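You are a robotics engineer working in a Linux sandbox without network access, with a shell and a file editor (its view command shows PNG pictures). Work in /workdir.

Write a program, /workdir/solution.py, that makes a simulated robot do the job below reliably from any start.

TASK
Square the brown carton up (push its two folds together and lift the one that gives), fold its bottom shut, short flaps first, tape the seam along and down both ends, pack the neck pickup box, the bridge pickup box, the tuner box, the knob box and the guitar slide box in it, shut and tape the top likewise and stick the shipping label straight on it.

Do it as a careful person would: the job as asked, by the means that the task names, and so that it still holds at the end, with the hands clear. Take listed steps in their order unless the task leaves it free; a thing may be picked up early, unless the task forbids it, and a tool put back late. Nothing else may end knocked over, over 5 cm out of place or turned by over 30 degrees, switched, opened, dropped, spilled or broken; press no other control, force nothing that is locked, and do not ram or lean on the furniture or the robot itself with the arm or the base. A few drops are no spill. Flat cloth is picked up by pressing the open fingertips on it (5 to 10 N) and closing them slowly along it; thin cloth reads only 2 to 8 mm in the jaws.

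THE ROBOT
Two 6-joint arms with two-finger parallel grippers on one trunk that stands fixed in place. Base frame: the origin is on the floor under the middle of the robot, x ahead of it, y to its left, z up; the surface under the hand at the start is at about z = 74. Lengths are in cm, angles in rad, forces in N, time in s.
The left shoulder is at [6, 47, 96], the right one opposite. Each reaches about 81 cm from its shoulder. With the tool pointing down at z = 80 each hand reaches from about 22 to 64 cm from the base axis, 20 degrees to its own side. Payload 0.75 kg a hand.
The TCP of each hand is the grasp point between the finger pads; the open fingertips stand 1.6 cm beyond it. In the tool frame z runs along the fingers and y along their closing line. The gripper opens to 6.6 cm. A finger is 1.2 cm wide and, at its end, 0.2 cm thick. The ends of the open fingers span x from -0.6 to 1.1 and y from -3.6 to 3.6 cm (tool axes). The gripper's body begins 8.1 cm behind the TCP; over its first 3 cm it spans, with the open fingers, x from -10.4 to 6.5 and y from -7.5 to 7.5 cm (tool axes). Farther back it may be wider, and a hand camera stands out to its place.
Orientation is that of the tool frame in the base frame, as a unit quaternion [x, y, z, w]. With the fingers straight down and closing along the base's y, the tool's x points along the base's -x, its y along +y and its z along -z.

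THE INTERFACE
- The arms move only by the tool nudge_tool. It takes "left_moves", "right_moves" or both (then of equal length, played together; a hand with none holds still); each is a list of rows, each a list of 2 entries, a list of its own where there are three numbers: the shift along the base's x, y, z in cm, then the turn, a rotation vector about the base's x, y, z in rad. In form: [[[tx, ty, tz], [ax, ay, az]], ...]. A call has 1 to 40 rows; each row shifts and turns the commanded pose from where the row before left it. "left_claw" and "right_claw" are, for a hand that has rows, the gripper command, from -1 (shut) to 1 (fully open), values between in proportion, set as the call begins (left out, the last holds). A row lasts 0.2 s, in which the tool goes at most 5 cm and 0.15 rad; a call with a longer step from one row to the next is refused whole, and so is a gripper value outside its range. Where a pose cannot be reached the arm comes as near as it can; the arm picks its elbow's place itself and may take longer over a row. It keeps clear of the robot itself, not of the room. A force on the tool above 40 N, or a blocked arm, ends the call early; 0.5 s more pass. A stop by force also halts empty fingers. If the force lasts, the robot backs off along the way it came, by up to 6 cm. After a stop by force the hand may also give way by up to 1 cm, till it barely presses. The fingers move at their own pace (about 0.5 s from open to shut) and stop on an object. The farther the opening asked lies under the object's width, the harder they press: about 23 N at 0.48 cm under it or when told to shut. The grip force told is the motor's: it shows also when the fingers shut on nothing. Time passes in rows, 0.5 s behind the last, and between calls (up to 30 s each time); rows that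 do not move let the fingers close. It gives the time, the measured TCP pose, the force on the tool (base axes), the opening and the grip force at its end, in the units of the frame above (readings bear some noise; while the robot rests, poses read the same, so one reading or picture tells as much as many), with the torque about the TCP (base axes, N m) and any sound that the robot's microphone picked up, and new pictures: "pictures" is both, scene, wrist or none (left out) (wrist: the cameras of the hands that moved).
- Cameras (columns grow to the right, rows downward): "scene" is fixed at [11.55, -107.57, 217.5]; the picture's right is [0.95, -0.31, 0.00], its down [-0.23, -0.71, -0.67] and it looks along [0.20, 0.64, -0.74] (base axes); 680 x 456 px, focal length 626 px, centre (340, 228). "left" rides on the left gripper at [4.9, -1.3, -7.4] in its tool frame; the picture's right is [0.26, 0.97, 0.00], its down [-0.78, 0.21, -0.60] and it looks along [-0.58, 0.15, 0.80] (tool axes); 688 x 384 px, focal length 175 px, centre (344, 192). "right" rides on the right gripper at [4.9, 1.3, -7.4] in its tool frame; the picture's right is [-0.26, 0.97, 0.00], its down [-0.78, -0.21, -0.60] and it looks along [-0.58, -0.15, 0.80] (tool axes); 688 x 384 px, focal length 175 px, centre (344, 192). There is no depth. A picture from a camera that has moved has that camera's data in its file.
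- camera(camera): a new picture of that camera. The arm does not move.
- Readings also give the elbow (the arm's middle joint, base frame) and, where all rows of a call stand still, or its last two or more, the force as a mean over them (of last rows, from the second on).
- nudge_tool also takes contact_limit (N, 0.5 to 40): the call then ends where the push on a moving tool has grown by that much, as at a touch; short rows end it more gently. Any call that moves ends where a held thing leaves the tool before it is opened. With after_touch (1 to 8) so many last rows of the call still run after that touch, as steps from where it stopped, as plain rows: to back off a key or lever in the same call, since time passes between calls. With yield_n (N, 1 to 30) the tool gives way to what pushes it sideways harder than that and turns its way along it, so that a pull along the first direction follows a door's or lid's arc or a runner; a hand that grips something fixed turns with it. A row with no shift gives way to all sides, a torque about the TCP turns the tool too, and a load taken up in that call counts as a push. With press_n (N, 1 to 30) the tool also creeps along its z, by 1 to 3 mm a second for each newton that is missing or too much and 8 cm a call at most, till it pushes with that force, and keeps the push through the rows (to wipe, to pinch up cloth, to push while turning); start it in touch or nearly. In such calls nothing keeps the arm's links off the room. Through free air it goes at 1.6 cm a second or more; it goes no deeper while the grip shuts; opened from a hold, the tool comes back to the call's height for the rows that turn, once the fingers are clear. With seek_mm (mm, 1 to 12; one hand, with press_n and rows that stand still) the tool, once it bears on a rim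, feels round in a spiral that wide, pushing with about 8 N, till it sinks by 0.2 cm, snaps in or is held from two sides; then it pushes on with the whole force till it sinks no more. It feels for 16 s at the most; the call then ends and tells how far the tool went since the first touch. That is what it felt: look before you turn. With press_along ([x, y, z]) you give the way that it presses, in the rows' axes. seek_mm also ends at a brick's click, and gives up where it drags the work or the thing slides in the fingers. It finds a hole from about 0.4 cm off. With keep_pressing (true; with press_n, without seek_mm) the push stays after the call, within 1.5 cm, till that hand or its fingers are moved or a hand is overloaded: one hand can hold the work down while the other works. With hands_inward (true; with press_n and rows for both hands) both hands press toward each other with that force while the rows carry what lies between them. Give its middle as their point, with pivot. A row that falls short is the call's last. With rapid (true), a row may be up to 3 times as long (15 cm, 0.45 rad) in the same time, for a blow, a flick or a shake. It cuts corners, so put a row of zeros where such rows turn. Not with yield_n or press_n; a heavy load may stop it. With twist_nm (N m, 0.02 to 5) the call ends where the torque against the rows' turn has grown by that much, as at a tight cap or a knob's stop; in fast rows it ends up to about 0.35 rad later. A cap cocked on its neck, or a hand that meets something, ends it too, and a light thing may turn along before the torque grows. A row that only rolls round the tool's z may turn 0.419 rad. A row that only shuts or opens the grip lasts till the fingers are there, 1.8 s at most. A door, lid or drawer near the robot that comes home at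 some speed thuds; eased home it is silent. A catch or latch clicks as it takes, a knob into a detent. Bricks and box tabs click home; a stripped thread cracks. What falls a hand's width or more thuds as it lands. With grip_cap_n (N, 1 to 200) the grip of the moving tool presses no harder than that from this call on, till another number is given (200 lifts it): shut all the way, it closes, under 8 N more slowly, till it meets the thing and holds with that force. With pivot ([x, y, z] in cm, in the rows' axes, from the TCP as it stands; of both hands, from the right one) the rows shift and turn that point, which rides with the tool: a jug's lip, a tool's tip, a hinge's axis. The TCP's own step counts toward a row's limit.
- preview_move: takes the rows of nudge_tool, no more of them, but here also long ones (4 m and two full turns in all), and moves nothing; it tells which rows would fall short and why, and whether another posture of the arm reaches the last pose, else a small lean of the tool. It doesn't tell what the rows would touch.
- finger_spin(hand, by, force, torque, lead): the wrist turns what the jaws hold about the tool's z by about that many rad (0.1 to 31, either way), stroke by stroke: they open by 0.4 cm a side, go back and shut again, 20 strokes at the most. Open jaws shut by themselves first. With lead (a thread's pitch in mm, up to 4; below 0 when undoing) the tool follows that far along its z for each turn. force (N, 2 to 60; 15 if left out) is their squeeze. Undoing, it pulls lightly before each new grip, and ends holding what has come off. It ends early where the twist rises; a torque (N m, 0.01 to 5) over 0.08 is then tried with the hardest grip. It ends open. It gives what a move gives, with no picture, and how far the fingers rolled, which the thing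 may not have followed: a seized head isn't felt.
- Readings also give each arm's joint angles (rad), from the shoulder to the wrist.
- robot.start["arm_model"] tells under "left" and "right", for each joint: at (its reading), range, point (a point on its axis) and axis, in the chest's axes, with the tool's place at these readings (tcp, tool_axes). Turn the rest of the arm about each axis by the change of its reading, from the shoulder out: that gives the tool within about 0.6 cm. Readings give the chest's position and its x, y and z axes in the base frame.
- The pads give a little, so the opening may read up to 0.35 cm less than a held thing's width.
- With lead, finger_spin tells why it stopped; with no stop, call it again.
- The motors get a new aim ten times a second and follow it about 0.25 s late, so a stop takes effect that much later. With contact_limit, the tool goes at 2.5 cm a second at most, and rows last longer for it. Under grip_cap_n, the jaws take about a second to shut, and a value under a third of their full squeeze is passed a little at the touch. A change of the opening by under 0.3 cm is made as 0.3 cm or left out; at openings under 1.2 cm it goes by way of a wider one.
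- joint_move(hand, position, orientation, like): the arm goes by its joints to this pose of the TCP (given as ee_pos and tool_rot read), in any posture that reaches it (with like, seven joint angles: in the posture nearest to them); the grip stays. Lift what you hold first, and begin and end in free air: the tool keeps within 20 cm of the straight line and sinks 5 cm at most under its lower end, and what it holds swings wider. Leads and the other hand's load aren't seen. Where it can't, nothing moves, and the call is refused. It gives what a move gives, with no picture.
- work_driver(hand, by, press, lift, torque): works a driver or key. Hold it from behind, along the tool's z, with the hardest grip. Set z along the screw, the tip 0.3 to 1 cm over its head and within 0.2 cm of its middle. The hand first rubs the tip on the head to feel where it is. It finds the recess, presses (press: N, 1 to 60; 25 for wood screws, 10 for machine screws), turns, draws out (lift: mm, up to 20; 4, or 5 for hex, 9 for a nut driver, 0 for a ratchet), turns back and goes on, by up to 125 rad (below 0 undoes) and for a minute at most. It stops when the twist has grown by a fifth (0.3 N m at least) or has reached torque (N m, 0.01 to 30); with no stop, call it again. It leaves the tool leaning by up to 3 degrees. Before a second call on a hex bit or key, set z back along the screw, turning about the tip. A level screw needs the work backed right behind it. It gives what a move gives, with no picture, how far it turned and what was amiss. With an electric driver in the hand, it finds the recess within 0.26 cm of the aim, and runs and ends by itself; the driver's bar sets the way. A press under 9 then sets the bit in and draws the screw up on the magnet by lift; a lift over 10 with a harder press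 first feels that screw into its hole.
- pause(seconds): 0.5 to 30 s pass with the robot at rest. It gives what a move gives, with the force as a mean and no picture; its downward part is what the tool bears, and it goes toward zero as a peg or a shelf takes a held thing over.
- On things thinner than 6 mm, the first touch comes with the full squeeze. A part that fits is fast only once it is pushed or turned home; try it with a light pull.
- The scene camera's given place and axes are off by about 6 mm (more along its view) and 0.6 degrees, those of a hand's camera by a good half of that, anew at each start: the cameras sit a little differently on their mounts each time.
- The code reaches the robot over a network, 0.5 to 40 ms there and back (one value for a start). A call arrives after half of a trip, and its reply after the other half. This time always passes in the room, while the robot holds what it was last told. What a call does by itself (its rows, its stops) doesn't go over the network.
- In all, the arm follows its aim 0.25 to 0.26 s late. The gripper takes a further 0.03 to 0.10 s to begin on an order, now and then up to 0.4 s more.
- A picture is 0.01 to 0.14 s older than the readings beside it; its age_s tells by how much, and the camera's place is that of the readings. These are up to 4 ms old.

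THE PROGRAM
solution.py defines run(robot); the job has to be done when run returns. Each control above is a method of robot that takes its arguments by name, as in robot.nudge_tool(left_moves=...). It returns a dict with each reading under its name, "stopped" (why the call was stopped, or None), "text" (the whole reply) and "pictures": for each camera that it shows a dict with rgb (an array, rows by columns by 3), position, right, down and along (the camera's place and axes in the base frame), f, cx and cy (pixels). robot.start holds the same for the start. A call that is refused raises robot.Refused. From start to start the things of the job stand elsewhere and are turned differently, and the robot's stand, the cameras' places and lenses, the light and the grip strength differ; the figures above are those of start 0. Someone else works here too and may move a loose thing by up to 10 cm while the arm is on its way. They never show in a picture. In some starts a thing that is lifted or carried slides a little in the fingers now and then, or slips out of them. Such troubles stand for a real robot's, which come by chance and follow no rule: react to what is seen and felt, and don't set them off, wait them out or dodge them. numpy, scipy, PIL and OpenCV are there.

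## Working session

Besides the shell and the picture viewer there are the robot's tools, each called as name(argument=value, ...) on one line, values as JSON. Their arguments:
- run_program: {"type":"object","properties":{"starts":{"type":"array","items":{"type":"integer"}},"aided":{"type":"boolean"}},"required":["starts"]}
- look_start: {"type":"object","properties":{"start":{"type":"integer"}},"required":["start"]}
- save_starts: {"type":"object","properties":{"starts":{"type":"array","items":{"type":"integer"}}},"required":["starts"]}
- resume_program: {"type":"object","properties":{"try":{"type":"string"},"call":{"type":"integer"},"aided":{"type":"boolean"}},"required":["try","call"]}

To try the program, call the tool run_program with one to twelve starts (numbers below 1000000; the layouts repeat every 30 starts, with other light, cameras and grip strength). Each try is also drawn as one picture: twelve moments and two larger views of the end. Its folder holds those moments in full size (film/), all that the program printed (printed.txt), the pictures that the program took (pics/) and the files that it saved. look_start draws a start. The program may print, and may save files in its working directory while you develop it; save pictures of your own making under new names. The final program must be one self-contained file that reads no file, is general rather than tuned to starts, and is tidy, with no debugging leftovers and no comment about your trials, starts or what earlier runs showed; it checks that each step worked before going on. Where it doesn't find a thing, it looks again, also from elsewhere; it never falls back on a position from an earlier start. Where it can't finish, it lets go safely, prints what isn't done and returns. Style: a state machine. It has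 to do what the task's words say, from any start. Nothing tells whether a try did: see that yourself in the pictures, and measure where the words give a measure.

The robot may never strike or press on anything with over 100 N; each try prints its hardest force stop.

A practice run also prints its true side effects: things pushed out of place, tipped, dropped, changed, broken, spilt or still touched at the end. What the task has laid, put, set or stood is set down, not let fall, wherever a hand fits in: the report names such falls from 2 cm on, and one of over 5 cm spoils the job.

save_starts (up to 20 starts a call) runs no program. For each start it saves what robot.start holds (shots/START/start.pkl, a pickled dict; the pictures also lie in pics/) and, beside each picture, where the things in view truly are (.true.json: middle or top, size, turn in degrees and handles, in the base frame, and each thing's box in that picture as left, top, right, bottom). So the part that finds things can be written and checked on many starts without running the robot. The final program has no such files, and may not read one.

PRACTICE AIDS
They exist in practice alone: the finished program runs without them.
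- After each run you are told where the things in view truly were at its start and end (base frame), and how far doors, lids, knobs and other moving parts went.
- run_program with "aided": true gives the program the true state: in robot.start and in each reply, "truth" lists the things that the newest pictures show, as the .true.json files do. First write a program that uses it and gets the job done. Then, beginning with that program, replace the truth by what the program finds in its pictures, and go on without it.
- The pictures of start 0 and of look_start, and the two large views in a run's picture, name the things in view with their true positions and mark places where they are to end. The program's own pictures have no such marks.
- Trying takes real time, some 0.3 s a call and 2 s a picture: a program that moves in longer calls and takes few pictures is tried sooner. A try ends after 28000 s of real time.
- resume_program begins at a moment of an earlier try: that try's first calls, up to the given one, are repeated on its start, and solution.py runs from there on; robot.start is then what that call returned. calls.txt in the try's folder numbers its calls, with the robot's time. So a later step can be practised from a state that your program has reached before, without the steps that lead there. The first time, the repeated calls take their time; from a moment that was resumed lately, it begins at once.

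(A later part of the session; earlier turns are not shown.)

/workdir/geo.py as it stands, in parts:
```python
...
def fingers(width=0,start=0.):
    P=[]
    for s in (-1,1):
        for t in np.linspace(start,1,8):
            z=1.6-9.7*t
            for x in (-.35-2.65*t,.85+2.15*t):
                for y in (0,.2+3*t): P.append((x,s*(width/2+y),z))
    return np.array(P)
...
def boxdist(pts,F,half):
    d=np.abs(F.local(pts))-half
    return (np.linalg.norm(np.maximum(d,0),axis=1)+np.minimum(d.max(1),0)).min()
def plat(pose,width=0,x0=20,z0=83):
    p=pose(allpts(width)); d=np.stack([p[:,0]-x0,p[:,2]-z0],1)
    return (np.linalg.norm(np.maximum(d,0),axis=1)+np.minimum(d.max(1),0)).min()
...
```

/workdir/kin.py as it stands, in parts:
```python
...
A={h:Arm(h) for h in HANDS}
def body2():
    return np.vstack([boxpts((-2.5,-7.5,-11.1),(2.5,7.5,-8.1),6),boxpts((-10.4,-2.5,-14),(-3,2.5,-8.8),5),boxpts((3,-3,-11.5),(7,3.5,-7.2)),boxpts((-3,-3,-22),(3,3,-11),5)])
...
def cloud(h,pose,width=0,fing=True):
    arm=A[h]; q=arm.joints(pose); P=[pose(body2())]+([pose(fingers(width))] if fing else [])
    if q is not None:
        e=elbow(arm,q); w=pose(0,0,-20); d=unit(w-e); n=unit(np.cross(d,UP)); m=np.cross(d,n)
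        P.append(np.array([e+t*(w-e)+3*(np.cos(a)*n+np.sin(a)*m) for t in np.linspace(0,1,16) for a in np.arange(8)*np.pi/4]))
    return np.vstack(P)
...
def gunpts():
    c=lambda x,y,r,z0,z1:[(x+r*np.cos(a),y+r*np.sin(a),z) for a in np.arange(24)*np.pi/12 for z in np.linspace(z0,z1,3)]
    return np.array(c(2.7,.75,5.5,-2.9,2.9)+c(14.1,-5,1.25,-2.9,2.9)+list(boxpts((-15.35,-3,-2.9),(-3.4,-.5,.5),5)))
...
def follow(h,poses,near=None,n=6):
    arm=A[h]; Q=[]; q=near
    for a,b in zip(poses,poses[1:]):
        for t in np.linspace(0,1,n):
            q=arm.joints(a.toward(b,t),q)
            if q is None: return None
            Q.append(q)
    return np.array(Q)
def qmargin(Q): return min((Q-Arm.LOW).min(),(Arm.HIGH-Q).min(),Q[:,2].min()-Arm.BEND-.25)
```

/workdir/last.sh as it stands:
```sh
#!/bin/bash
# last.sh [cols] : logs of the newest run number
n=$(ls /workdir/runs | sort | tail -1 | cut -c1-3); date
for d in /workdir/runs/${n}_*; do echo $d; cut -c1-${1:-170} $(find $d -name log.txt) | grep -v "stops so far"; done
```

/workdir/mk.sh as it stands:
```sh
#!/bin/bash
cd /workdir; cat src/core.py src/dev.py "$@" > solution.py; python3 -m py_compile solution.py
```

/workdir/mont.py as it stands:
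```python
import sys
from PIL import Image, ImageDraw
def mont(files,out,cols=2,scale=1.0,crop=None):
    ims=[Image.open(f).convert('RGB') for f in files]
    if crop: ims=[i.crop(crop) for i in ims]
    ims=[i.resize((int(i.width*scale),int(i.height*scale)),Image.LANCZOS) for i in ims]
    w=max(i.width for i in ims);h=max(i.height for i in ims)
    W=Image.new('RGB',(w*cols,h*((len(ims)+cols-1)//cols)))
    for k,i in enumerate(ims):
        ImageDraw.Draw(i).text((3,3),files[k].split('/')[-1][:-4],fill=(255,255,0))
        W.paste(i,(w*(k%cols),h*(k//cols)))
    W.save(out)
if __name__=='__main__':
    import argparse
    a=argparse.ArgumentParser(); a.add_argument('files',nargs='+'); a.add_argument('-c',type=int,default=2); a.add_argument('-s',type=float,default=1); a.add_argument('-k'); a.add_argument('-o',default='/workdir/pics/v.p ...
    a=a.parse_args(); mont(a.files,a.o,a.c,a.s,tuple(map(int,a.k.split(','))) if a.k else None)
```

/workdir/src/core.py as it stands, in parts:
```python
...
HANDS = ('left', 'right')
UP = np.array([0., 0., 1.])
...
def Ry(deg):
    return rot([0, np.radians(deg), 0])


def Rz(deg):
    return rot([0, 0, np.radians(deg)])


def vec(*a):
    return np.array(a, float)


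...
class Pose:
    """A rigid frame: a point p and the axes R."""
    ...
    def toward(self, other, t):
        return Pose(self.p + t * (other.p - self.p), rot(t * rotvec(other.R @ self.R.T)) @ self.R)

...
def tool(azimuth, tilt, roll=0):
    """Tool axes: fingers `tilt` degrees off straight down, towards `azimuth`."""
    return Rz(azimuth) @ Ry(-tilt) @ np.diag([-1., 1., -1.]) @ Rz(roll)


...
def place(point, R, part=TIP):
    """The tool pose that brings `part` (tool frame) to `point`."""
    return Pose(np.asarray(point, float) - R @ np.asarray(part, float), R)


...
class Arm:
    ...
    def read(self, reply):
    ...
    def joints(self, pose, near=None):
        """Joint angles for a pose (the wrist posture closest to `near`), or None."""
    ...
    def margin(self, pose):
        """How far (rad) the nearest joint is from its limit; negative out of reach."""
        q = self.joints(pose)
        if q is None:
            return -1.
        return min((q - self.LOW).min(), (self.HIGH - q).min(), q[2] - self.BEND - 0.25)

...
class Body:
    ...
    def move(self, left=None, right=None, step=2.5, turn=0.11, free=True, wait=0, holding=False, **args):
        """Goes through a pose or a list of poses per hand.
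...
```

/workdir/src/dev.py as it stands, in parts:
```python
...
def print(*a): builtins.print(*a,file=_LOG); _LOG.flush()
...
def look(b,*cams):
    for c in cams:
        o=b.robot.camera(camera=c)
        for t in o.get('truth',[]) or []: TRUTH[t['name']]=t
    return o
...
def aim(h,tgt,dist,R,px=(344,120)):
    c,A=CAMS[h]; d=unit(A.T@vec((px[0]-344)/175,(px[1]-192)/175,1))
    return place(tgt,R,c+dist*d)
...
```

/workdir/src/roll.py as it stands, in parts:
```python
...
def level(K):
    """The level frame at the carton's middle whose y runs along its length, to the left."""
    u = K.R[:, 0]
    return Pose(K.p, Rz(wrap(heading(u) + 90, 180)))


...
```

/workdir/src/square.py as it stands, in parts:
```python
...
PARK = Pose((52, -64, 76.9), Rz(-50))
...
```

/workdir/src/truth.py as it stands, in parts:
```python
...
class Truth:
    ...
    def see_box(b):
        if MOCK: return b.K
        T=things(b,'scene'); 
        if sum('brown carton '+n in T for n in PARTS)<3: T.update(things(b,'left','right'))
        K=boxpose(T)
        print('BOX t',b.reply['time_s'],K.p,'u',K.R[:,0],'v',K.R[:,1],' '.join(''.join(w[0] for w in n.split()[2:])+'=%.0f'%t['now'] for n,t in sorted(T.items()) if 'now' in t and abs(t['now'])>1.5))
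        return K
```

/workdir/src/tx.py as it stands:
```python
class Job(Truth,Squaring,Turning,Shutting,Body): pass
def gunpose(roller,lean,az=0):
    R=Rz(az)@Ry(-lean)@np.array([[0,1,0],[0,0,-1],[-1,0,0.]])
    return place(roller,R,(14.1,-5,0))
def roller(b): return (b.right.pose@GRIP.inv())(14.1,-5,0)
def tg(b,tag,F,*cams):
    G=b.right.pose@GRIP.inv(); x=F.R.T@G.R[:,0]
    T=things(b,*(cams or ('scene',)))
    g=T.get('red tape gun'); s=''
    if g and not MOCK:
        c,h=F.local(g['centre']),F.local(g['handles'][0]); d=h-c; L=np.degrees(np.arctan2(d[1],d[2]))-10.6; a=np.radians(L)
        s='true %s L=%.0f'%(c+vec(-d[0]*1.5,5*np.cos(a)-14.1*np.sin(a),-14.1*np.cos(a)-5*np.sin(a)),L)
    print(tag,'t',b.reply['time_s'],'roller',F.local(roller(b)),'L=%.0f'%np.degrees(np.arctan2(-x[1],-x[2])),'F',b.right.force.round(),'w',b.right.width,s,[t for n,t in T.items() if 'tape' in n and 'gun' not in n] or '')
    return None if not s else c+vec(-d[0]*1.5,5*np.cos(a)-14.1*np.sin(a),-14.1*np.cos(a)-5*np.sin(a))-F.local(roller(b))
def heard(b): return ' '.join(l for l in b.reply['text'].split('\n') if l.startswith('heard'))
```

```bash
cd /workdir && ./last.sh 200; ls runs/071_start7/pics | grep png | tail -32 | tr '\n' ' '
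```

```text
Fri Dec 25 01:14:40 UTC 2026
/workdir/runs/071_start7
BOX t 254.5 [42.64 -8.15 87.12] u [ 0.05 -1.    0.  ] v [-0. -0. -1.] bbf=90 bw=88 fbf=90 lbf=90 lw=92 rbf=90
back t 256.8 roller [-2.03  2.74  5.6 ] L=-15 F [ 6. 10.  1.] w 2.26 true [-0.11  2.62  6.57] L=-17 
    [ 0.96  0.02  1.66 -0.72  0.85  1.35]
  TXT ['heard: rip']
touch t 259.0 roller [-1.76  3.26  5.58] L=-17 F [6. 8. 5.] w 2.26 true [0.32 3.07 6.55] L=-19 
    [ 0.96  0.01  1.69 -0.75  0.82  1.41]
  TXT ['heard: rip, rip']
along t 263.3 roller [-1.03  8.69  5.4 ] L=-18 F [-2. -7.  3.] w 2.28 true [0.88 8.64 6.55] L=-21 
    [ 1.03  0.14  1.55 -0.82  0.86  1.52]
  TXT ['heard: rip, snap']
beyond t 269.7 roller [-2.68 17.65  3.79] L=-9 F [ -6. -15.  -9.] w 2.17 true [-0.9  16.24  4.21] L=-6 
    [ 1.17  0.57  0.88 -0.73  1.19  1.25]
BOX t 269.7 [42.67 -8.15 87.12] u [ 0.05 -1.    0.  ] v [-0. -0. -1.] bbf=90 bw=88 fbf=90 ftf=-2 lbf=90 lw=92 rbf=90
tip -16 t 271.0 roller [-1.51 19.91  4.43] L=-15 F [ 9. 21.  0.] w 2.17 true [ 0.07 18.51  4.75] L=-13 
    [ 1.16  0.56  0.92 -0.74  1.13  1.38]
tip -19 t 272.5 roller [-1.22 19.81  3.71] L=-18 F [ 8. 19. -1.] w 2.17 true [ 0.26 18.22  3.9 ] L=-15 
    [ 1.14  0.5   1.07 -0.77  1.02  1.47]
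tip -22 t 273.9 roller [-1.06 19.91  3.1 ] L=-21 F [ 8. 18. -2.] w 2.17 true [ 0.57 18.35  3.27] L=-18 
    [ 1.12  0.45  1.18 -0.79  0.93  1.56]
tip -25 t 275.6 roller [-1.18 20.23  3.41] L=-25 F [ 7. 15.  0.] w 2.17 true [ 0.29 18.6   3.48] L=-22 
    [ 1.12  0.4   1.29 -0.83  0.84  1.66]
tip -28 t 277.2 roller [-0.93 20.48  4.04] L=-29 F [ 4. 12.  3.] w 2.17 true [ 0.5  18.72  4.07] L=-26 
    [ 1.1   0.35  1.39 -0.89  0.75  1.78]
tip -30 t 278.5 roller [-0.63 20.6   4.44] L=-32 F [ 5. 10.  5.] w 2.17 true [ 0.32 18.97  4.56] L=-29 
    [ 1.09  0.33  1.45 -0.94  0.69  1.86]
up t 281.7 roller [-0.68 19.71  7.07] L=-20 F [ 9. 19. -0.] w 2.17 true [ 0.01 18.18  7.3 ] L=-17 
    [ 1.12  0.49  0.98 -0.71  1.06  1.4 ]
BOX t 281.7 [42.65 -8.18 87.12] u [ 0.04 -1.    0.  ] v [-0. -0. -1.] bbf=90 bw=88 fbf=90 ftf=-2 lbf=90 lw=92 rbf=90 rw=92
away t 285.2 roller [ -0.4  -13.65  13.57] L=-16 F [8. 5. 1.] w 2.17 true [ -0.38 -15.05  13.7 ] L=-13 
    [ 0.51 -0.3   1.74 -0.25  0.83  0.67]
BOX t 285.2 [42.63 -8.24 87.13] u [ 0.04 -1.    0.  ] v [-0. -0. -1.] bbf=90 fbf=90 ftf=-2 lbf=90 lw=92 rbf=90 rw=92
217_left.png 218_scene.png 220_left.png 221_scene.png 223_scene.png 225_left.png 226_scene.png 228_left.png 229_scene.png 230_scene.png 232_left.png 233_scene.png 235_left.png 236_scene.png 238_left.png 239_scene.png 241_left.png 242_scene.png 244_left.png 245_scene.png 247_left.png 248_scene.png 250_left.png 251_scene.png 252_scene.png 254_left.png 255_scene.png 256_scene.png 259_left.png 260_scene.png 262_left.png 263_scene.png 
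```

```bash
cd /workdir/runs/071_start7/pics && python3 ../../../mont.py 228_left.png 254_left.png 259_left.png 262_left.png -c 2 -s 1.2
```

```text
(no output)
```

View /workdir/pics/v.png

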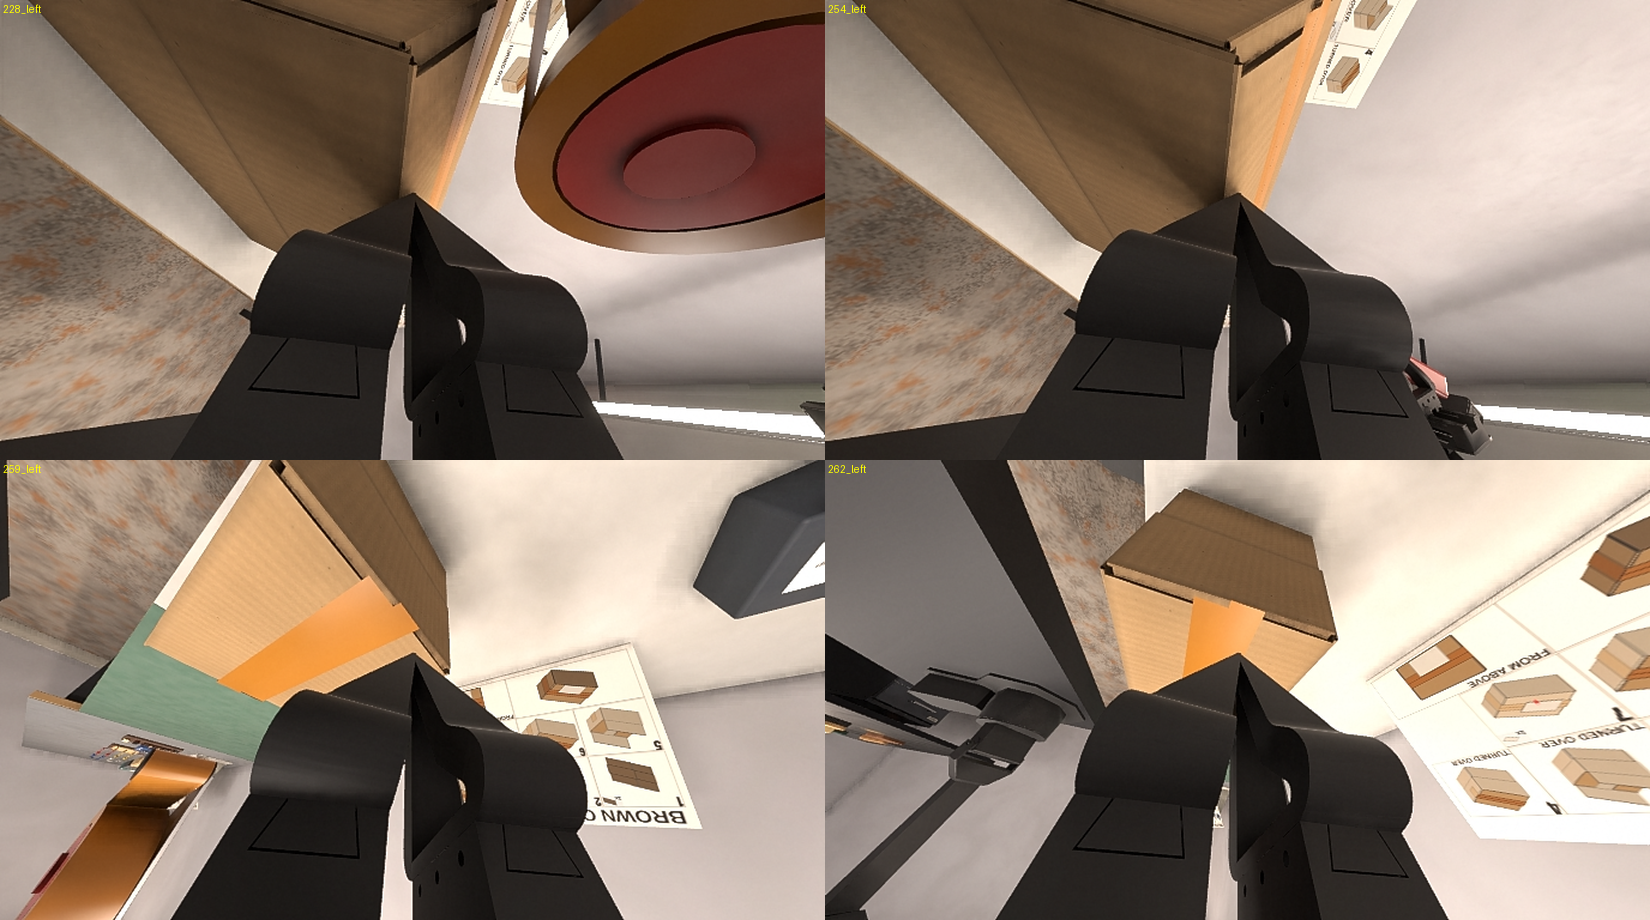

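```bash
cd /workdir && sed -n 176,186p runs/069_start7/calls.txt | cut -c1-120; cat > src/t3.py <<'EOF'
GRIP=place((-4.6,-1.76,-.9),tool(0,40,180),(0,0,0))
def run(robot):
    b=Job(robot); b.K=Pose((42.4,-7.9,87.1),Rz(-87)); b.see_gun=lambda:PARK
    try:
        F=level(b.see_box()); off=vec(2,-.2,0.9)
        at=lambda y,z,lean:F@gunpose(vec(0,y,z)-off,lean,-90)@GRIP
        b.move(right=[at(18.5,8.5,-22),at(10,12,-20),at(0,13,-15),at(-15,13,-15)]); b.see_box()
        L=b.left.goal
        b.move(left=[L+vec(-1,0,3),L+vec(-4,12,6)])
        for az in (-50,-90):
            b.move(left=F@aim('left',vec(0,11.3,3),17,tool(az,20,0),px=(344,100))); look(b,'left','scene')
    except (Failed,AssertionError) as e: print('FAILED',repr(e)); b.see_box()
EOF
./mk.sh src/square.py src/truth.py src/roll.py src/shut.py src/tx.py src/t3.py
```

```text
176 252.0 s nudge_tool
177 252.0 s camera
178 252.1 s camera
179 252.1 s camera
180 253.2 s nudge_tool
181 253.2 s camera
182 253.2 s camera
183 254.2 s nudge_tool
184 254.2 s camera
185 254.2 s camera
186 255.4 s nudge_tool
```

resume_program(try="069_start7", call=181, aided=true)

```text
start 7: the program ran to its end; ended at 263 s after 10 calls; force stops 0; side effects: ship gun is still touched; picture: runs/072_start7/film.png
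truly, at the start (base frame, cm): neck pickup box middle [34.3, 33.8, 75.8], turned -113.0 degrees; brown carton inside top [44.3, 14.0, 82.3], turned -90.0 degrees; bridge pickup box middle [49.5, 39.4, 75.8], turned 130.0 degrees; tuner box middle [37.9, 51.3, 75.7], turned 65.0 degrees; knob box middle [52.6, 52.6, 75.3], turned -135.0 degrees; guitar slide box middle [56.0, -43.1, 75.5], turned 74.0 degrees; shipping label middle [59.3, 38.0, 81.5], turned -90.0 degrees; brown carton back bottom flap middle [39.7, -2.0, 75.1], turned to 0.0 degrees (shut 90.0, open 0.0); brown carton right bottom flap middle [40.1, -5.0, 74.5], turned to -0.0 degrees (shut 90.0, open 0.0); brown carton front bottom flap middle [39.7, 14.0, 74.2], turned to 0.0 degrees (shut 90.0, open 0.0); brown carton left bottom flap middle [40.1, 17.0, 74.8], turned to 0.0 degrees (shut 90.0, open 0.0); brown carton back wall middle [48.8, -2.0, 75.1], turned to 178.0 degrees (shut 90.0, open 0.0); brown carton right wall middle [48.8, -5.0, 74.5], turned to 2.0 degrees (shut 90.0, open 0.0); brown carton left wall middle [48.8, 17.0, 74.8], turned to 2.0 degrees (shut 90.0, open 0.0); brown carton back top flap middle [57.9, -2.0, 75.1], turned to 0.0 degrees (shut 90.0, open 0.0); brown carton right top flap middle [57.5, -5.0, 74.5], turned to -0.0 degrees (shut 90.0, open 0.0)
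truly, at the end (base frame, cm): brown carton middle [34.0, -8.6, 87.1], turned -89.0 degrees; neck pickup box middle [34.3, 33.8, 75.8], turned -113.0 degrees; brown carton inside top [42.2, -8.4, 91.6], turned -89.0 degrees; tuner box middle [37.9, 51.3, 75.7], turned 65.0 degrees; guitar slide box middle [56.0, -43.1, 75.5], turned 74.0 degrees; red tape gun middle [43.3, -33.0, 112.8], turned 78.0 degrees; brown carton left bottom flap middle [42.2, -1.0, 91.8], turned to 90.0 degrees (shut 90.0, open 0.0); brown carton left wall middle [41.9, 3.1, 87.1], turned to 92.2 degrees (shut 90.0, open 0.0); brown carton back bottom flap middle [46.3, -7.7, 92.2], turned to 90.1 degrees (shut 90.0, open 0.0); brown carton front bottom flap middle [38.1, -8.5, 92.2], turned to 90.2 degrees (shut 90.0, open 0.0); brown carton back wall middle [50.4, -7.6, 87.1], turned to 87.8 degrees (shut 90.0, open 0.0); brown carton right bottom flap middle [42.2, -15.2, 91.8], turned to 90.0 degrees (shut 90.0, open 0.0); brown carton left top flap middle [41.9, 3.1, 78.4], turned to 0.0 degrees (shut 90.0, open 0.0); brown carton back top flap middle [50.4, -7.6, 78.0], turned to -0.2 degrees (shut 90.0, open 0.0); brown carton front top flap middle [34.1, -8.6, 78.0], turned to 1.0 degrees (shut 90.0, open 0.0); brown carton right wall middle [42.5, -19.3, 87.1], turned to 92.2 degrees (shut 90.0, open 0.0)
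truly, parts that move: brown carton back bottom flap turns from 90 (shut) to 0 (open) degrees: 0 at the start, 0 to 90.3 on the way, 90.1 at the end; brown carton right bottom flap turns from 90 (shut) to 0 (open) degrees: -0 at the start, -0 to 90 on the way, 90 at the end; brown carton front bottom flap turns from 90 (shut) to 0 (open) degrees: 0 at the start, 0 to 90.3 on the way, 90.2 at the end; brown carton left bottom flap turns from 90 (shut) to 0 (open) degrees: 0 at the start, 0 to 90 on the way, 90 at the end; brown carton back wall turns from 90 (shut) to 0 (open) degrees: 178 at the start, 87.7 to 178 on the way, 87.8 at the end; brown carton right wall turns from 90 (shut) to 0 (open) degrees: 2 at the start, 2 to 92.3 on the way, 92.2 at the end; brown carton left wall turns from 90 (shut) to 0 (open) degrees: 2 at the start, 2 to 92.3 on the way, 92.2 at the end; brown carton back top flap turns from 90 (shut) to 0 (open) degrees: 0 at the start, -1.6 to 1.2 on the way, -0.2 at the end
```

```bash
cd /workdir && ./last.sh 200; cd runs/072_start7/pics; python3 ../../../mont.py $(ls *left.png | tail -2) -c 2 -s 1.3
```

```text
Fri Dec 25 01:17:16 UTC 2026
/workdir/runs/072_start7
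BOX t 253.2 [42.03 -8.04 87.14] u [ 0.05 -1.   -0.  ] v [ 0.  0. -1.] bbf=90 bw=88 fbf=90 ftf=2 lw=92 rbf=90 rw=92
BOX t 257.0 [42.21 -8.05 87.14] u [ 0.04 -1.    0.  ] v [ 0. -0. -1.] bbf=90 fbf=90 lw=92 rbf=90 rw=92
```

View /workdir/pics/v.png

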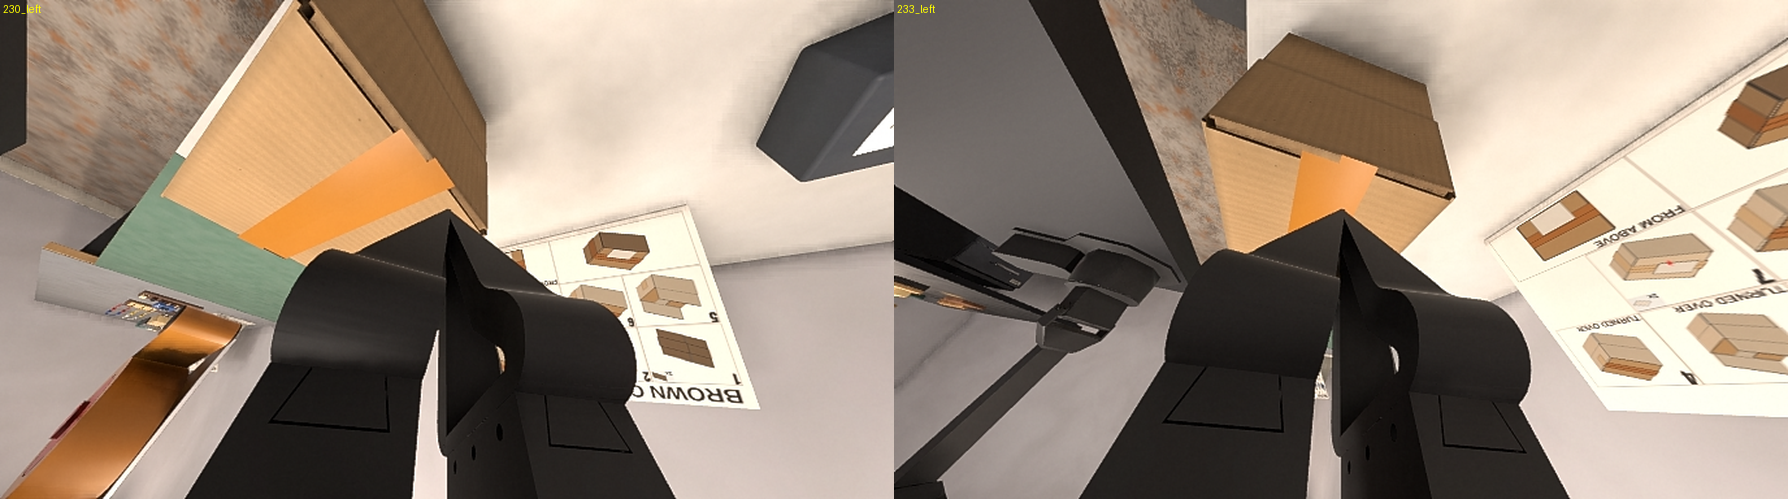

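```bash
cd /workdir && cat > /tmp/k5.py <<'EOF'
exec(open('/workdir/kin.py').read())
G=lambda t:place((-4.6,-1.76,-.9),tool(0,t,180),(0,0,0))
path=[(-15,.3,-56),(-12.6,.3,-56),(-12.6,5,-56),(-12.3,7.2,-45),(-10,7,-20),(-9.5,6.4,-15),(9,6.4,-10),(11,7.5,10),(14,7.5,45),(14.5,5,56),(12.6,4,56),(12.6,-2,56),(13,-2,38),(17,0,40)]
res=[]
for tau in (35,45,55):
 for xc in (40,43,46,49):
  for yc in (-6,-10,-14,-18):
   for yaw in (15,20,25,30,35,40,45,50):
    r=[]
    for zc in (87.1,79.3):
        F=Pose((xc,yc,zc),Rz(yaw)); P=[F@gunpose((0,y,z),L,-90)@G(tau) for y,z,L in path]
        Q=follow('right',P,A['right'].joints(P[0]),3)
        if Q is None: break
        r+=[qmargin(Q),Q[:,4].min(),Q[:,2].min()]
    if len(r)==6 and min(r[0],r[3])>.15 and min(r[1],r[4])>.25: res.append((tau,xc,yc,yaw,*r))
for tau in (35,45,55):
  for r in [r for r in res if r[0]==tau and r[3]<=40]: print(np.array(r).round(2))
EOF
python3 /tmp/k5.py; cat top.py
```

```text
[ 35.    40.   -18.    30.     0.51   0.49   0.97   0.39   0.25   1.1 ]
[ 35.    46.   -10.    40.     0.31   0.52   0.76   0.22   0.27   0.92]
[ 35.    46.   -14.    40.     0.33   0.5    0.98   0.2    0.26   1.  ]
[ 35.    46.   -18.    40.     0.3    0.51   0.91   0.17   0.29   0.93]
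[ 35.    49.   -14.    35.     0.35   0.51   0.8    0.22   0.27   0.96]
[ 35.    49.   -18.    35.     0.32   0.51   0.94   0.19   0.27   0.97]
[ 45.    40.   -14.    40.     0.37   0.74   0.82   0.33   0.48   0.99]
[ 45.    40.   -18.    35.     0.47   0.73   0.91   0.41   0.47   1.07]
[ 45.    40.   -18.    40.     0.43   0.74   1.12   0.31   0.48   1.15]
[ 45.    43.   -14.    40.     0.34   0.76   0.82   0.22   0.51   0.99]
[ 45.    43.   -18.    35.     0.45   0.74   0.9    0.32   0.48   1.06]
[ 45.    43.   -18.    40.     0.31   0.76   0.87   0.19   0.51   0.91]
[ 45.    46.   -18.    35.     0.32   0.76   0.88   0.21   0.51   0.95]
[ 55.    40.   -18.    40.     0.31   1.     0.84   0.2    0.74   0.9 ]
from util import *
import sys
ims=[]
for s in range(int(sys.argv[1]),int(sys.argv[2])):
    c=load(f'shots/{s}/pics/000_scene')
    k=3
    im=rect(c,(0,0),-90,74,(-70,55),(15,95),k,False)
    # rows: x from 15 (top) ... flip so x up
    for x in range(20,95,10):
        for y in range(-50,70,10):
            cv2.circle(im,(int((70-y)*k),int((95-x)*k)),2 if (x==50 and y==0) else 1,(0,0,255),-1)
    cv2.putText(im,str(s),(3,14),0,.5,(255,0,0),2)
    ims.append(im)
rows=[np.hstack(ims[i:i+4]+[ims[0]*0]*(4-len(ims[i:i+4]))) for i in range(0,len(ims),4)]
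Image.fromarray(np.vstack(rows)).save('pics/v.png')
```

```bash
cd /workdir && cat util.py && python3 top.py 0 16
```

```text
import numpy as np, json, cv2
from PIL import Image
exec(open('/workdir/src/xbase.py').read()); exec(open('/workdir/src/xkin.py').read())
def load(f):
    f=f[:-4] if f.endswith('.png') else f
    c={k:(np.array(v) if isinstance(v,list) else v) for k,v in json.load(open(f+'.json')).items()}
    c['rgb']=np.array(Image.open(f+'.png').convert('RGB')); return c
def proj(c,P):
    d=np.asarray(P,float)-c['position']; z=d@c['along']
    return np.stack([c['cx']+c['f']*(d@c['right'])/z,c['cy']+c['f']*(d@c['down'])/z],-1)
def back(c,u,v,z):
    d=c['along']+c['right']*(u-c['cx'])/c['f']+c['down']*(v-c['cy'])/c['f']
    return c['position']+d*(z-c['position'][2])/d[2]
def rect(c,o,yaw,z,xr,yr,k=25,grid=True):
    xs=np.arange(xr[0],xr[1],1/k); ys=np.arange(yr[1],yr[0],-1/k)
    X,Y=np.meshgrid(xs,ys); P=np.stack([X,Y,0*X],-1)@Rz(yaw).T+[o[0],o[1],z]
    uv=(proj(c,P)-.5).astype(np.float32); im=cv2.remap(c['rgb'],uv[...,0],uv[...,1],cv2.INTER_CUBIC)
    if grid:
        for x in range(int(xr[0]),int(xr[1])):
            for y in range(int(yr[0]),int(yr[1])):
                cv2.circle(im,(int((x-xr[0])*k),int((yr[1]-y)*k)),2 if x%5==0 and y%5==0 else 1,(0,0,255) if x or y else (0,255,0),-1)
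    return im
```

View /workdir/pics/v.png

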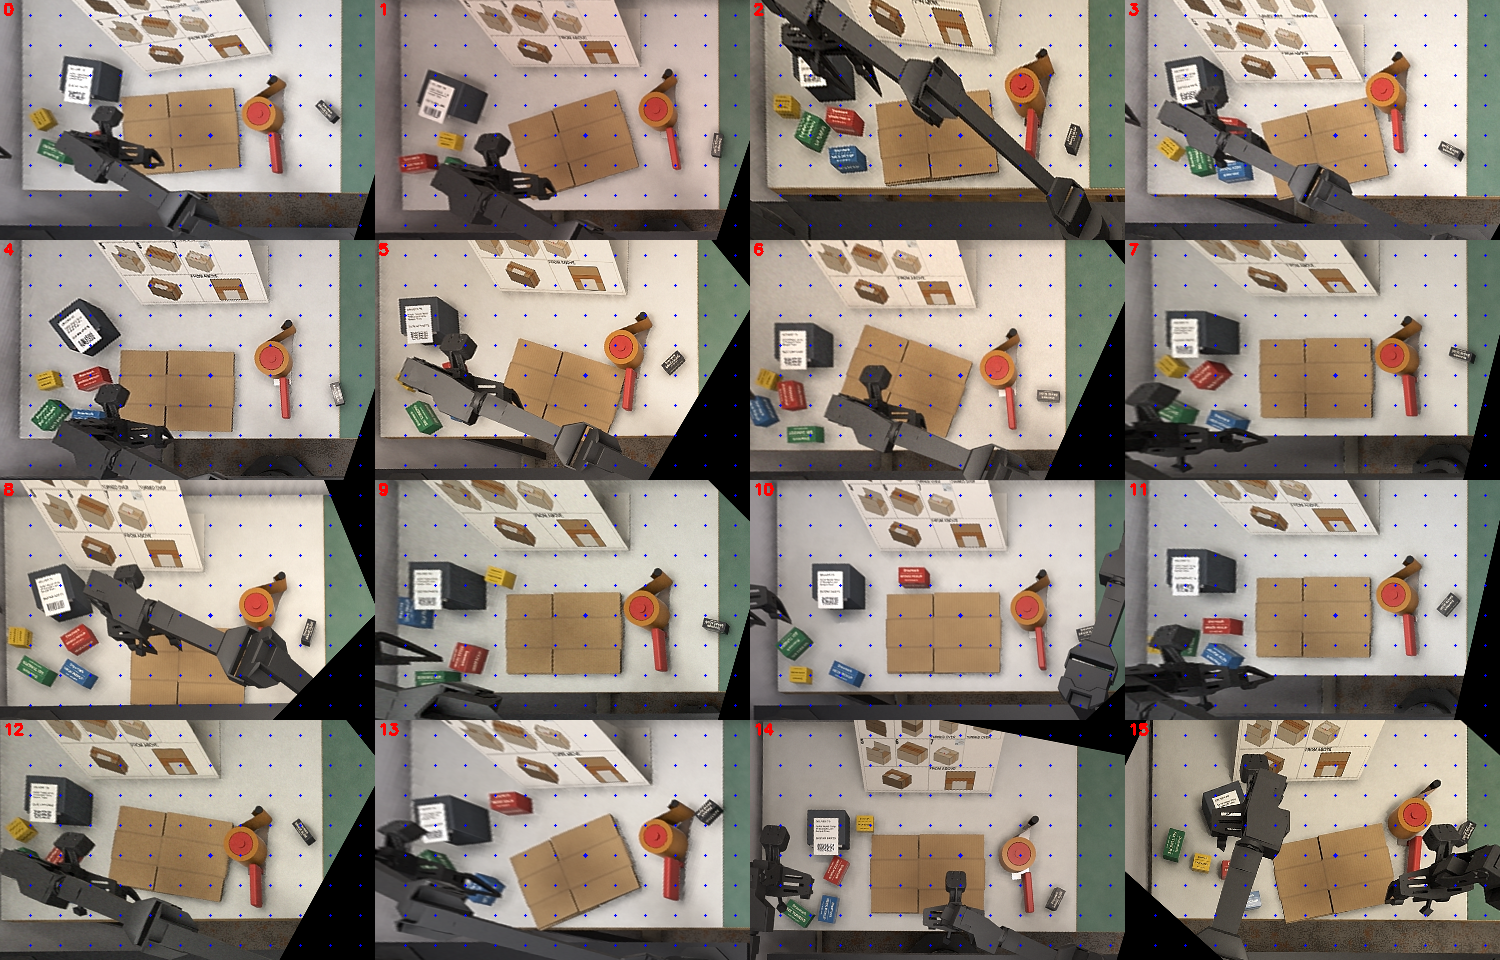

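```bash
cd /workdir && cat > /tmp/k6.py <<'EOF'
exec(open('/workdir/kin.py').read())
SIDE={'left':1,'right':-1}
G=lambda t:place((-4.6,-1.76,-.9),tool(0,t,180),(0,0,0))
path=[(-15,.3,-52),(-12.6,.3,-52),(-12.6,5,-52),(-12.3,7.2,-45),(-10,7,-20),(-9.5,6.4,-15),(9,6.4,-10),(11,7.5,10),(14,7.5,45),(14.5,5,56),(12.6,4,56),(12.6,-2,56),(13,-2,38),(17,0,40)]
def pinch(hand,bend=0.,back=0.,tilt=76,height=2.5):
    s=SIDE[hand]; return Pose((-4.7,s*11.15,height),Rz(s*bend))@Pose((-5.6-back,0,0),tool(0,tilt))
for tau in (35,40,45):
  for st in ((45,-13,40),(45,-12,40),(44,-13,38),(46,-13,36),(44,-15,36),(46,-15,34),(46,-10,42)):
    s='tau %d %s'%(tau,st)
    for zc in (87.1,79.3):
        F=Pose((*st[:2],zc),Rz(st[2])); P=[F@gunpose((0,y,z),L,-90)@G(tau) for y,z,L in path]
        Q=follow('right',P,A['right'].joints(P[0]),3)
        s+=' | none' if Q is None else ' | e %.2f q4 %.2f..%.2f q5 %.2f..%.2f q6 %.2f..%.2f'%(Q[:,2].min(),Q[:,3].min(),Q[:,3].max(),Q[:,4].min(),Q[:,4].max(),Q[:,5].min(),Q[:,5].max())
    print(s)
F=Pose((52,2,82.3),Rz(0))
for name,end in (('station',Pose((45,-13,87.1),Rz(38)@Ry(90))),('pack',Pose((41,0,79.3),Rz(0)@Ry(90))),('pack-15',Pose((41,0,79.3),Rz(-15)@Ry(90)))):
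 for h in HANDS:
  for tilt in (76,85,92,100):
   for bend in (0,-25,-50):
    a,b=F+UP*(91-F.p[2]),end+UP*(91-end.p[2])
    P=[F@pinch(h,back=6.5,tilt=tilt),F@pinch(h,tilt=tilt),a@pinch(h,tilt=tilt)]+[(a.toward(b,t)-UP*2*t**3)@pinch(h,bend*t**3,tilt=tilt) for t in np.linspace(0,1,10)[1:]]+[end@pinch(h,bend,tilt=tilt)]
    P+=[P[-1]+UP*5]
    Q=follow(h,P,A[h].joints(P[0]),3)
    if Q is not None and qmargin(Q)>.1: print(name,h,tilt,bend,'m %.2f e %.2f q5 %.2f..%.2f plat %.1f tab %.1f'%(qmargin(Q),Q[:,2].min(),Q[:,4].min(),Q[:,4].max(),plat(P[0],5,16),cloud(h,P[0],5)[:,2].min()-74))
EOF
python3 /tmp/k6.py
```

```text
tau 35 (45, -13, 40) | e 1.04 q4 -1.34..1.32 q5 0.50..1.31 q6 -0.86..0.91 | e 1.15 q4 -1.40..1.38 q5 0.25..1.26 q6 -1.03..1.15
tau 35 (45, -12, 40) | e 0.96 q4 -1.33..1.32 q5 0.50..1.32 q6 -0.85..0.89 | e 1.09 q4 -1.39..1.39 q5 0.25..1.27 q6 -1.03..1.12
tau 35 (44, -13, 38) | e 0.94 q4 -1.32..1.35 q5 0.49..1.37 q6 -0.92..0.91 | e 1.08 q4 -1.37..1.42 q5 0.23..1.31 q6 -1.11..1.13
tau 35 (46, -13, 36) | e 0.80 q4 -1.31..1.35 q5 0.50..1.37 q6 -0.90..0.86 | e 0.96 q4 -1.36..1.43 q5 0.25..1.31 q6 -1.08..1.09
tau 35 (44, -15, 36) | e 1.00 q4 -1.32..1.35 q5 0.48..1.38 q6 -0.95..0.94 | e 1.13 q4 -1.37..1.43 q5 0.22..1.32 q6 -1.14..1.16
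tau 35 (46, -15, 34) | e 0.88 q4 -1.31..1.36 q5 0.49..1.38 q6 -0.93..0.89 | e 1.02 q4 -1.36..1.44 q5 0.24..1.32 q6 -1.12..1.12
tau 35 (46, -10, 42) | e 0.89 q4 -1.33..1.30 q5 0.52..1.29 q6 -0.77..0.84 | e 0.99 q4 -1.40..1.36 q5 0.28..1.24 q6 -0.95..1.08
tau 40 (45, -13, 40) | e 0.89 q4 -1.26..1.23 q5 0.64..1.41 q6 -0.76..0.81 | e 1.03 q4 -1.31..1.28 q5 0.39..1.34 q6 -0.93..1.03
tau 40 (45, -12, 40) | e 0.79 q4 -1.25..1.23 q5 0.64..1.43 q6 -0.76..0.79 | e 0.96 q4 -1.30..1.29 q5 0.39..1.36 q6 -0.93..1.00
tau 40 (44, -13, 38) | e 0.76 q4 -1.24..1.25 q5 0.63..1.47 q6 -0.83..0.81 | e 0.94 q4 -1.28..1.31 q5 0.37..1.40 q6 -1.01..1.02
tau 40 (46, -13, 36) | e 0.57 q4 -1.23..1.25 q5 0.64..1.49 q6 -0.80..0.77 | e 0.80 q4 -1.27..1.32 q5 0.39..1.41 q6 -0.98..0.97
tau 40 (44, -15, 36) | e 0.84 q4 -1.24..1.26 q5 0.62..1.48 q6 -0.86..0.84 | e 1.00 q4 -1.28..1.32 q5 0.36..1.40 q6 -1.04..1.05
tau 40 (46, -15, 34) | e 0.68 q4 -1.23..1.26 q5 0.63..1.49 q6 -0.84..0.80 | e 0.87 q4 -1.27..1.33 q5 0.37..1.41 q6 -1.02..1.00
tau 40 (46, -10, 42) | e 0.70 q4 -1.25..1.21 q5 0.67..1.41 q6 -0.67..0.74 | e 0.85 q4 -1.30..1.26 q5 0.42..1.33 q6 -0.84..0.95
tau 45 (45, -13, 40) | e 0.70 q4 -1.19..1.15 q5 0.78..1.53 q6 -0.68..0.72 | e 0.90 q4 -1.22..1.19 q5 0.53..1.44 q6 -0.84..0.92
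tau 45 (45, -12, 40) | e 0.55 q4 -1.18..1.15 q5 0.78..1.56 q6 -0.67..0.70 | e 0.79 q4 -1.21..1.19 q5 0.53..1.46 q6 -0.83..0.89
tau 45 (44, -13, 38) | e 0.50 q4 -1.18..1.17 q5 0.76..1.60 q6 -0.75..0.72 | e 0.77 q4 -1.20..1.22 q5 0.51..1.50 q6 -0.91..0.92
tau 45 (46, -13, 36) | none | e 0.57 q4 -1.19..1.22 q5 0.53..1.53 q6 -0.88..0.87
tau 45 (44, -15, 36) | e 0.63 q4 -1.18..1.17 q5 0.75..1.60 q6 -0.78..0.75 | e 0.85 q4 -1.20..1.22 q5 0.50..1.50 q6 -0.95..0.95
tau 45 (46, -15, 34) | e 0.27 q4 -1.17..1.18 q5 0.76..1.65 q6 -0.75..0.71 | e 0.68 q4 -1.19..1.23 q5 0.51..1.52 q6 -0.92..0.90
tau 45 (46, -10, 42) | e 0.36 q4 -1.18..1.14 q5 0.81..1.56 q6 -0.57..0.65 | e 0.66 q4 -1.22..1.17 q5 0.56..1.44 q6 -0.73..0.84
station left 76 -25 m 0.36 e 1.04 q5 1.00..1.26 plat 3.4 tab 5.7
station left 76 -50 m 0.36 e 1.32 q5 0.32..1.23 plat 3.4 tab 5.7
station left 85 -25 m 0.27 e 1.07 q5 0.98..1.39 plat 0.7 tab 4.5
station left 85 -50 m 0.27 e 1.36 q5 0.19..1.39 plat 0.7 tab 4.5
station left 92 -25 m 0.22 e 1.06 q5 1.00..1.52 plat -2.0 tab 3.4
station left 92 -50 m 0.22 e 1.38 q5 0.23..1.52 plat -2.0 tab 3.4
station left 100 -25 m 0.18 e 1.04 q5 1.04..1.67 plat -2.3 tab 1.9
station left 100 -50 m 0.18 e 1.39 q5 0.38..1.67 plat -2.3 tab 1.9
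station right 100 0 m 0.26 e 0.83 q5 0.54..1.64 plat -2.3 tab 1.9
station right 100 -25 m 0.19 e 0.64 q5 0.46..1.72 plat -2.3 tab 1.9
pack left 76 -25 m 0.36 e 1.18 q5 0.88..1.47 plat 3.4 tab 5.7
pack left 76 -50 m 0.36 e 1.47 q5 0.87..1.29 plat 3.4 tab 5.7
pack left 85 0 m 0.27 e 0.78 q5 0.92..1.75 plat 0.7 tab 4.5
pack left 85 -25 m 0.27 e 1.34 q5 0.88..1.39 plat 0.7 tab 4.5
pack left 85 -50 m 0.27 e 1.61 q5 0.82..1.39 plat 0.7 tab 4.5
pack left 92 0 m 0.22 e 0.94 q5 0.93..1.59 plat -2.0 tab 3.4
pack left 92 -25 m 0.22 e 1.44 q5 0.86..1.52 plat -2.0 tab 3.4
pack left 92 -50 m 0.22 e 1.70 q5 0.73..1.52 plat -2.0 tab 3.4
pack left 100 0 m 0.18 e 1.10 q5 0.94..1.67 plat -2.3 tab 1.9
pack left 100 -25 m 0.18 e 1.56 q5 0.68..1.67 plat -2.3 tab 1.9
pack left 100 -50 m 0.18 e 1.80 q5 0.59..1.67 plat -2.3 tab 1.9
pack right 76 -25 m 0.47 e 1.18 q5 0.93..1.47 plat 3.4 tab 5.7
pack right 76 -50 m 0.47 e 1.45 q5 0.91..1.29 plat 3.4 tab 5.7
pack right 85 0 m 0.34 e 0.78 q5 0.96..1.75 plat 0.7 tab 4.5
pack right 85 -25 m 0.38 e 1.34 q5 0.92..1.38 plat 0.7 tab 4.5
pack right 85 -50 m 0.38 e 1.58 q5 0.86..1.38 plat 0.7 tab 4.5
pack right 92 0 m 0.33 e 0.94 q5 0.96..1.59 plat -2.0 tab 3.4
pack right 92 -25 m 0.33 e 1.44 q5 0.86..1.50 plat -2.0 tab 3.4
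pack right 92 -50 m 0.33 e 1.68 q5 0.74..1.50 plat -2.0 tab 3.4
pack right 100 0 m 0.26 e 1.10 q5 0.97..1.64 plat -2.3 tab 1.9
pack right 100 -25 m 0.26 e 1.56 q5 0.68..1.64 plat -2.3 tab 1.9
pack right 100 -50 m 0.26 e 1.73 q5 0.59..1.64 plat -2.3 tab 1.9
pack-15 left 76 -25 m 0.22 e 0.67 q5 0.84..1.80 plat 3.4 tab 5.7
pack-15 left 76 -50 m 0.36 e 1.03 q5 0.83..1.62 plat 3.4 tab 5.7
pack-15 left 85 -25 m 0.27 e 0.96 q5 0.82..1.53 plat 0.7 tab 4.5
pack-15 left 85 -50 m 0.27 e 1.24 q5 0.78..1.41 plat 0.7 tab 4.5
pack-15 left 92 0 m 0.22 e 0.68 q5 0.84..1.70 plat -2.0 tab 3.4
pack-15 left 92 -25 m 0.22 e 1.13 q5 0.78..1.52 plat -2.0 tab 3.4
pack-15 left 92 -50 m 0.22 e 1.39 q5 0.70..1.52 plat -2.0 tab 3.4
pack-15 left 100 0 m 0.18 e 0.94 q5 0.82..1.67 plat -2.3 tab 1.9
pack-15 left 100 -25 m 0.18 e 1.30 q5 0.72..1.67 plat -2.3 tab 1.9
pack-15 left 100 -50 m 0.18 e 1.54 q5 0.58..1.67 plat -2.3 tab 1.9
pack-15 right 76 0 m 0.44 e 0.90 q5 0.98..1.76 plat 3.4 tab 5.7
pack-15 right 76 -25 m 0.47 e 1.42 q5 0.97..1.23 plat 3.4 tab 5.7
pack-15 right 76 -50 m 0.47 e 1.58 q5 0.86..1.23 plat 3.4 tab 5.7
pack-15 right 85 0 m 0.38 e 1.02 q5 1.02..1.63 plat 0.7 tab 4.5
pack-15 right 85 -25 m 0.38 e 1.51 q5 0.80..1.38 plat 0.7 tab 4.5
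pack-15 right 85 -50 m 0.38 e 1.67 q5 0.68..1.38 plat 0.7 tab 4.5
pack-15 right 92 0 m 0.33 e 1.10 q5 1.05..1.54 plat -2.0 tab 3.4
pack-15 right 92 -25 m 0.33 e 1.58 q5 0.67..1.50 plat -2.0 tab 3.4
pack-15 right 92 -50 m 0.33 e 1.73 q5 0.54..1.50 plat -2.0 tab 3.4
pack-15 right 100 0 m 0.26 e 1.19 q5 1.08..1.64 plat -2.3 tab 1.9
pack-15 right 100 -25 m 0.26 e 1.65 q5 0.53..1.64 plat -2.3 tab 1.9
pack-15 right 100 -50 m 0.26 e 1.73 q5 0.37..1.64 plat -2.3 tab 1.9
```

```bash
cd /workdir && cat > /tmp/k4.py <<'EOF'
exec(open('/workdir/kin.py').read())
G=place((-4.6,-1.76,-.9),tool(0,38,180),(0,0,0))
path=[(-3,6.4,-15),(2,6.4,-15),(6,6.4,-15),(9,6.4,-10),(11,7.5,10),(12.5,7.5,28),(14,7.5,45),(14.5,5,56),(12.6,-2,56),(13,-2,38),(17,0,40)]
res=[]
Fs=[Pose((45,-13,z),Rz(40)) for z in (87.1,79.3)]
R=[cKDTree(np.vstack([np.vstack([cloud('right',F@gunpose((0,y,z),L,-90)@G,2.2),(F@gunpose((0,y,z),L,-90))(gunpts())]) for y,z,L in path])) for F in Fs]
for yh in (0,3,6):
 for az in (-100,-115,-130,-145,-160):
  for tilt in (45,55,65):
   for roll in (0,45,90,-45,-90):
    d=[];m=[];c=[];qq=[];pl=[]
    for F,T in zip(Fs,R):
        P=F@place((6.5,yh,5.3),tool(az,tilt,roll)); q=A['left'].joints(P)
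        if q is None: m.append(-1); break
        m.append(A['left'].margin(P)); qq.append(q)
        C=np.vstack([cloud('left',P,0,False),P(fingers(0,.3))]); d.append(T.query(C)[0].min())
        c.append(boxdist(np.vstack([P(body2()),P(fingers(0,.3))]),F,vec(8.3,11.3,5.2))); pl.append(min(plat(P,0,16),C[:,2].min()-74))
    if min(m)>.15 and min(c)>.3 and min(pl)>2 and min(q[4] for q in qq)>.3: res.append((min(d),yh,az,tilt,roll,min(m),min(c),min(pl),qq[0]))
res.sort(key=lambda r:-r[0])
for r in res[:16]: print(np.array(r[:-1]).round(1),r[-1])
print([ (float(round(r[0],1)),r[1:5]) for r in res if r[4]==0][:8])
for F in Fs:
    P=F@place((0,5,5.3),tool(-90,35)); print(A['left'].joints(P))
P=gunpose((0,0,6.4),-15,-90)@G; print(P(-10.4,0,-11),P(5,0,-8),P(0,0,-20))
EOF
python3 /tmp/k4.py
```

```text
[   5.     6.  -145.    65.   -45.     0.2    0.6    7.8] [-0.62  0.89  0.98 -1.22  1.13  0.92]
[   4.7    6.  -145.    65.   -90.     0.2    0.3    7.9] [-0.62  0.89  0.97 -1.22  1.13  0.13]
[   4.5    6.  -145.    55.   -45.     0.2    1.     9.7] [-0.65  0.88  0.87 -0.98  1.15  0.71]
[   4.3    6.  -145.    55.     0.     0.2    0.8   10.1] [-0.65  0.87  0.89 -0.98  1.14  1.5 ]
[   4.2    6.  -145.    55.   -90.     0.2    0.9   10. ] [-0.65  0.89  0.87 -0.98  1.15 -0.07]
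[   4.     6.  -145.    65.    45.     0.2    1.     8.1] [-0.62  0.87  1.   -1.22  1.12  2.5 ]
[   3.2    6.  -145.    45.   -90.     0.2    1.4   11.9] [-0.69  0.92  0.71 -0.75  1.23 -0.27]
[   3.1    6.  -145.    45.   -45.     0.2    1.3   11.5] [-0.69  0.92  0.71 -0.75  1.23  0.51]
[   3.1    3.  -130.    65.   -90.     0.3    0.3    7.9] [-0.68  0.83  1.1  -1.3   0.82  0.09]
[   2.9    6.  -130.    65.   -90.     0.4    0.3    7.9] [-0.67  0.72  1.3  -1.38  0.81  0.22]
[   2.6    6.  -145.    55.    45.     0.2    1.1   10. ] [-0.66  0.87  0.9  -0.99  1.14  2.3 ]
[   2.5    3.  -130.    55.     0.     0.3    0.7   10.1] [-0.71  0.83  0.97 -0.96  0.86  1.34]
[   2.3    3.  -130.    55.   -90.     0.3    0.9   10. ] [-0.7   0.84  0.97 -0.96  0.87 -0.23]
[   2.2    3.  -130.    55.   -45.     0.3    0.5    9.7] [-0.71  0.83  0.97 -0.96  0.87  0.55]
[   2.2    6.  -130.    55.   -45.     0.4    0.5    9.7] [-0.7   0.71  1.19 -1.04  0.82  0.68]
[   2.1    6.  -145.    45.     0.     0.2    1.3   11.8] [-0.69  0.91  0.72 -0.75  1.22  1.3 ]
[(4.3, (6, -145, 55, 0)), (2.5, (3, -130, 55, 0)), (2.1, (6, -145, 45, 0)), (2.0, (6, -130, 55, 0)), (1.2, (6, -130, 45, 0)), (1.1, (3, -130, 45, 0)), (0.5, (3, -115, 55, 0)), (0.3, (3, -115, 45, 0))]
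[-1.03  0.75  0.95  0.12  0.85 -0.21]
[-1.03  0.83  1.07  0.15  0.65 -0.25]
[ -1.37 -11.84  38.08] [-8.48 -8.22 24.58] [-14.86 -11.16  35.52]
```

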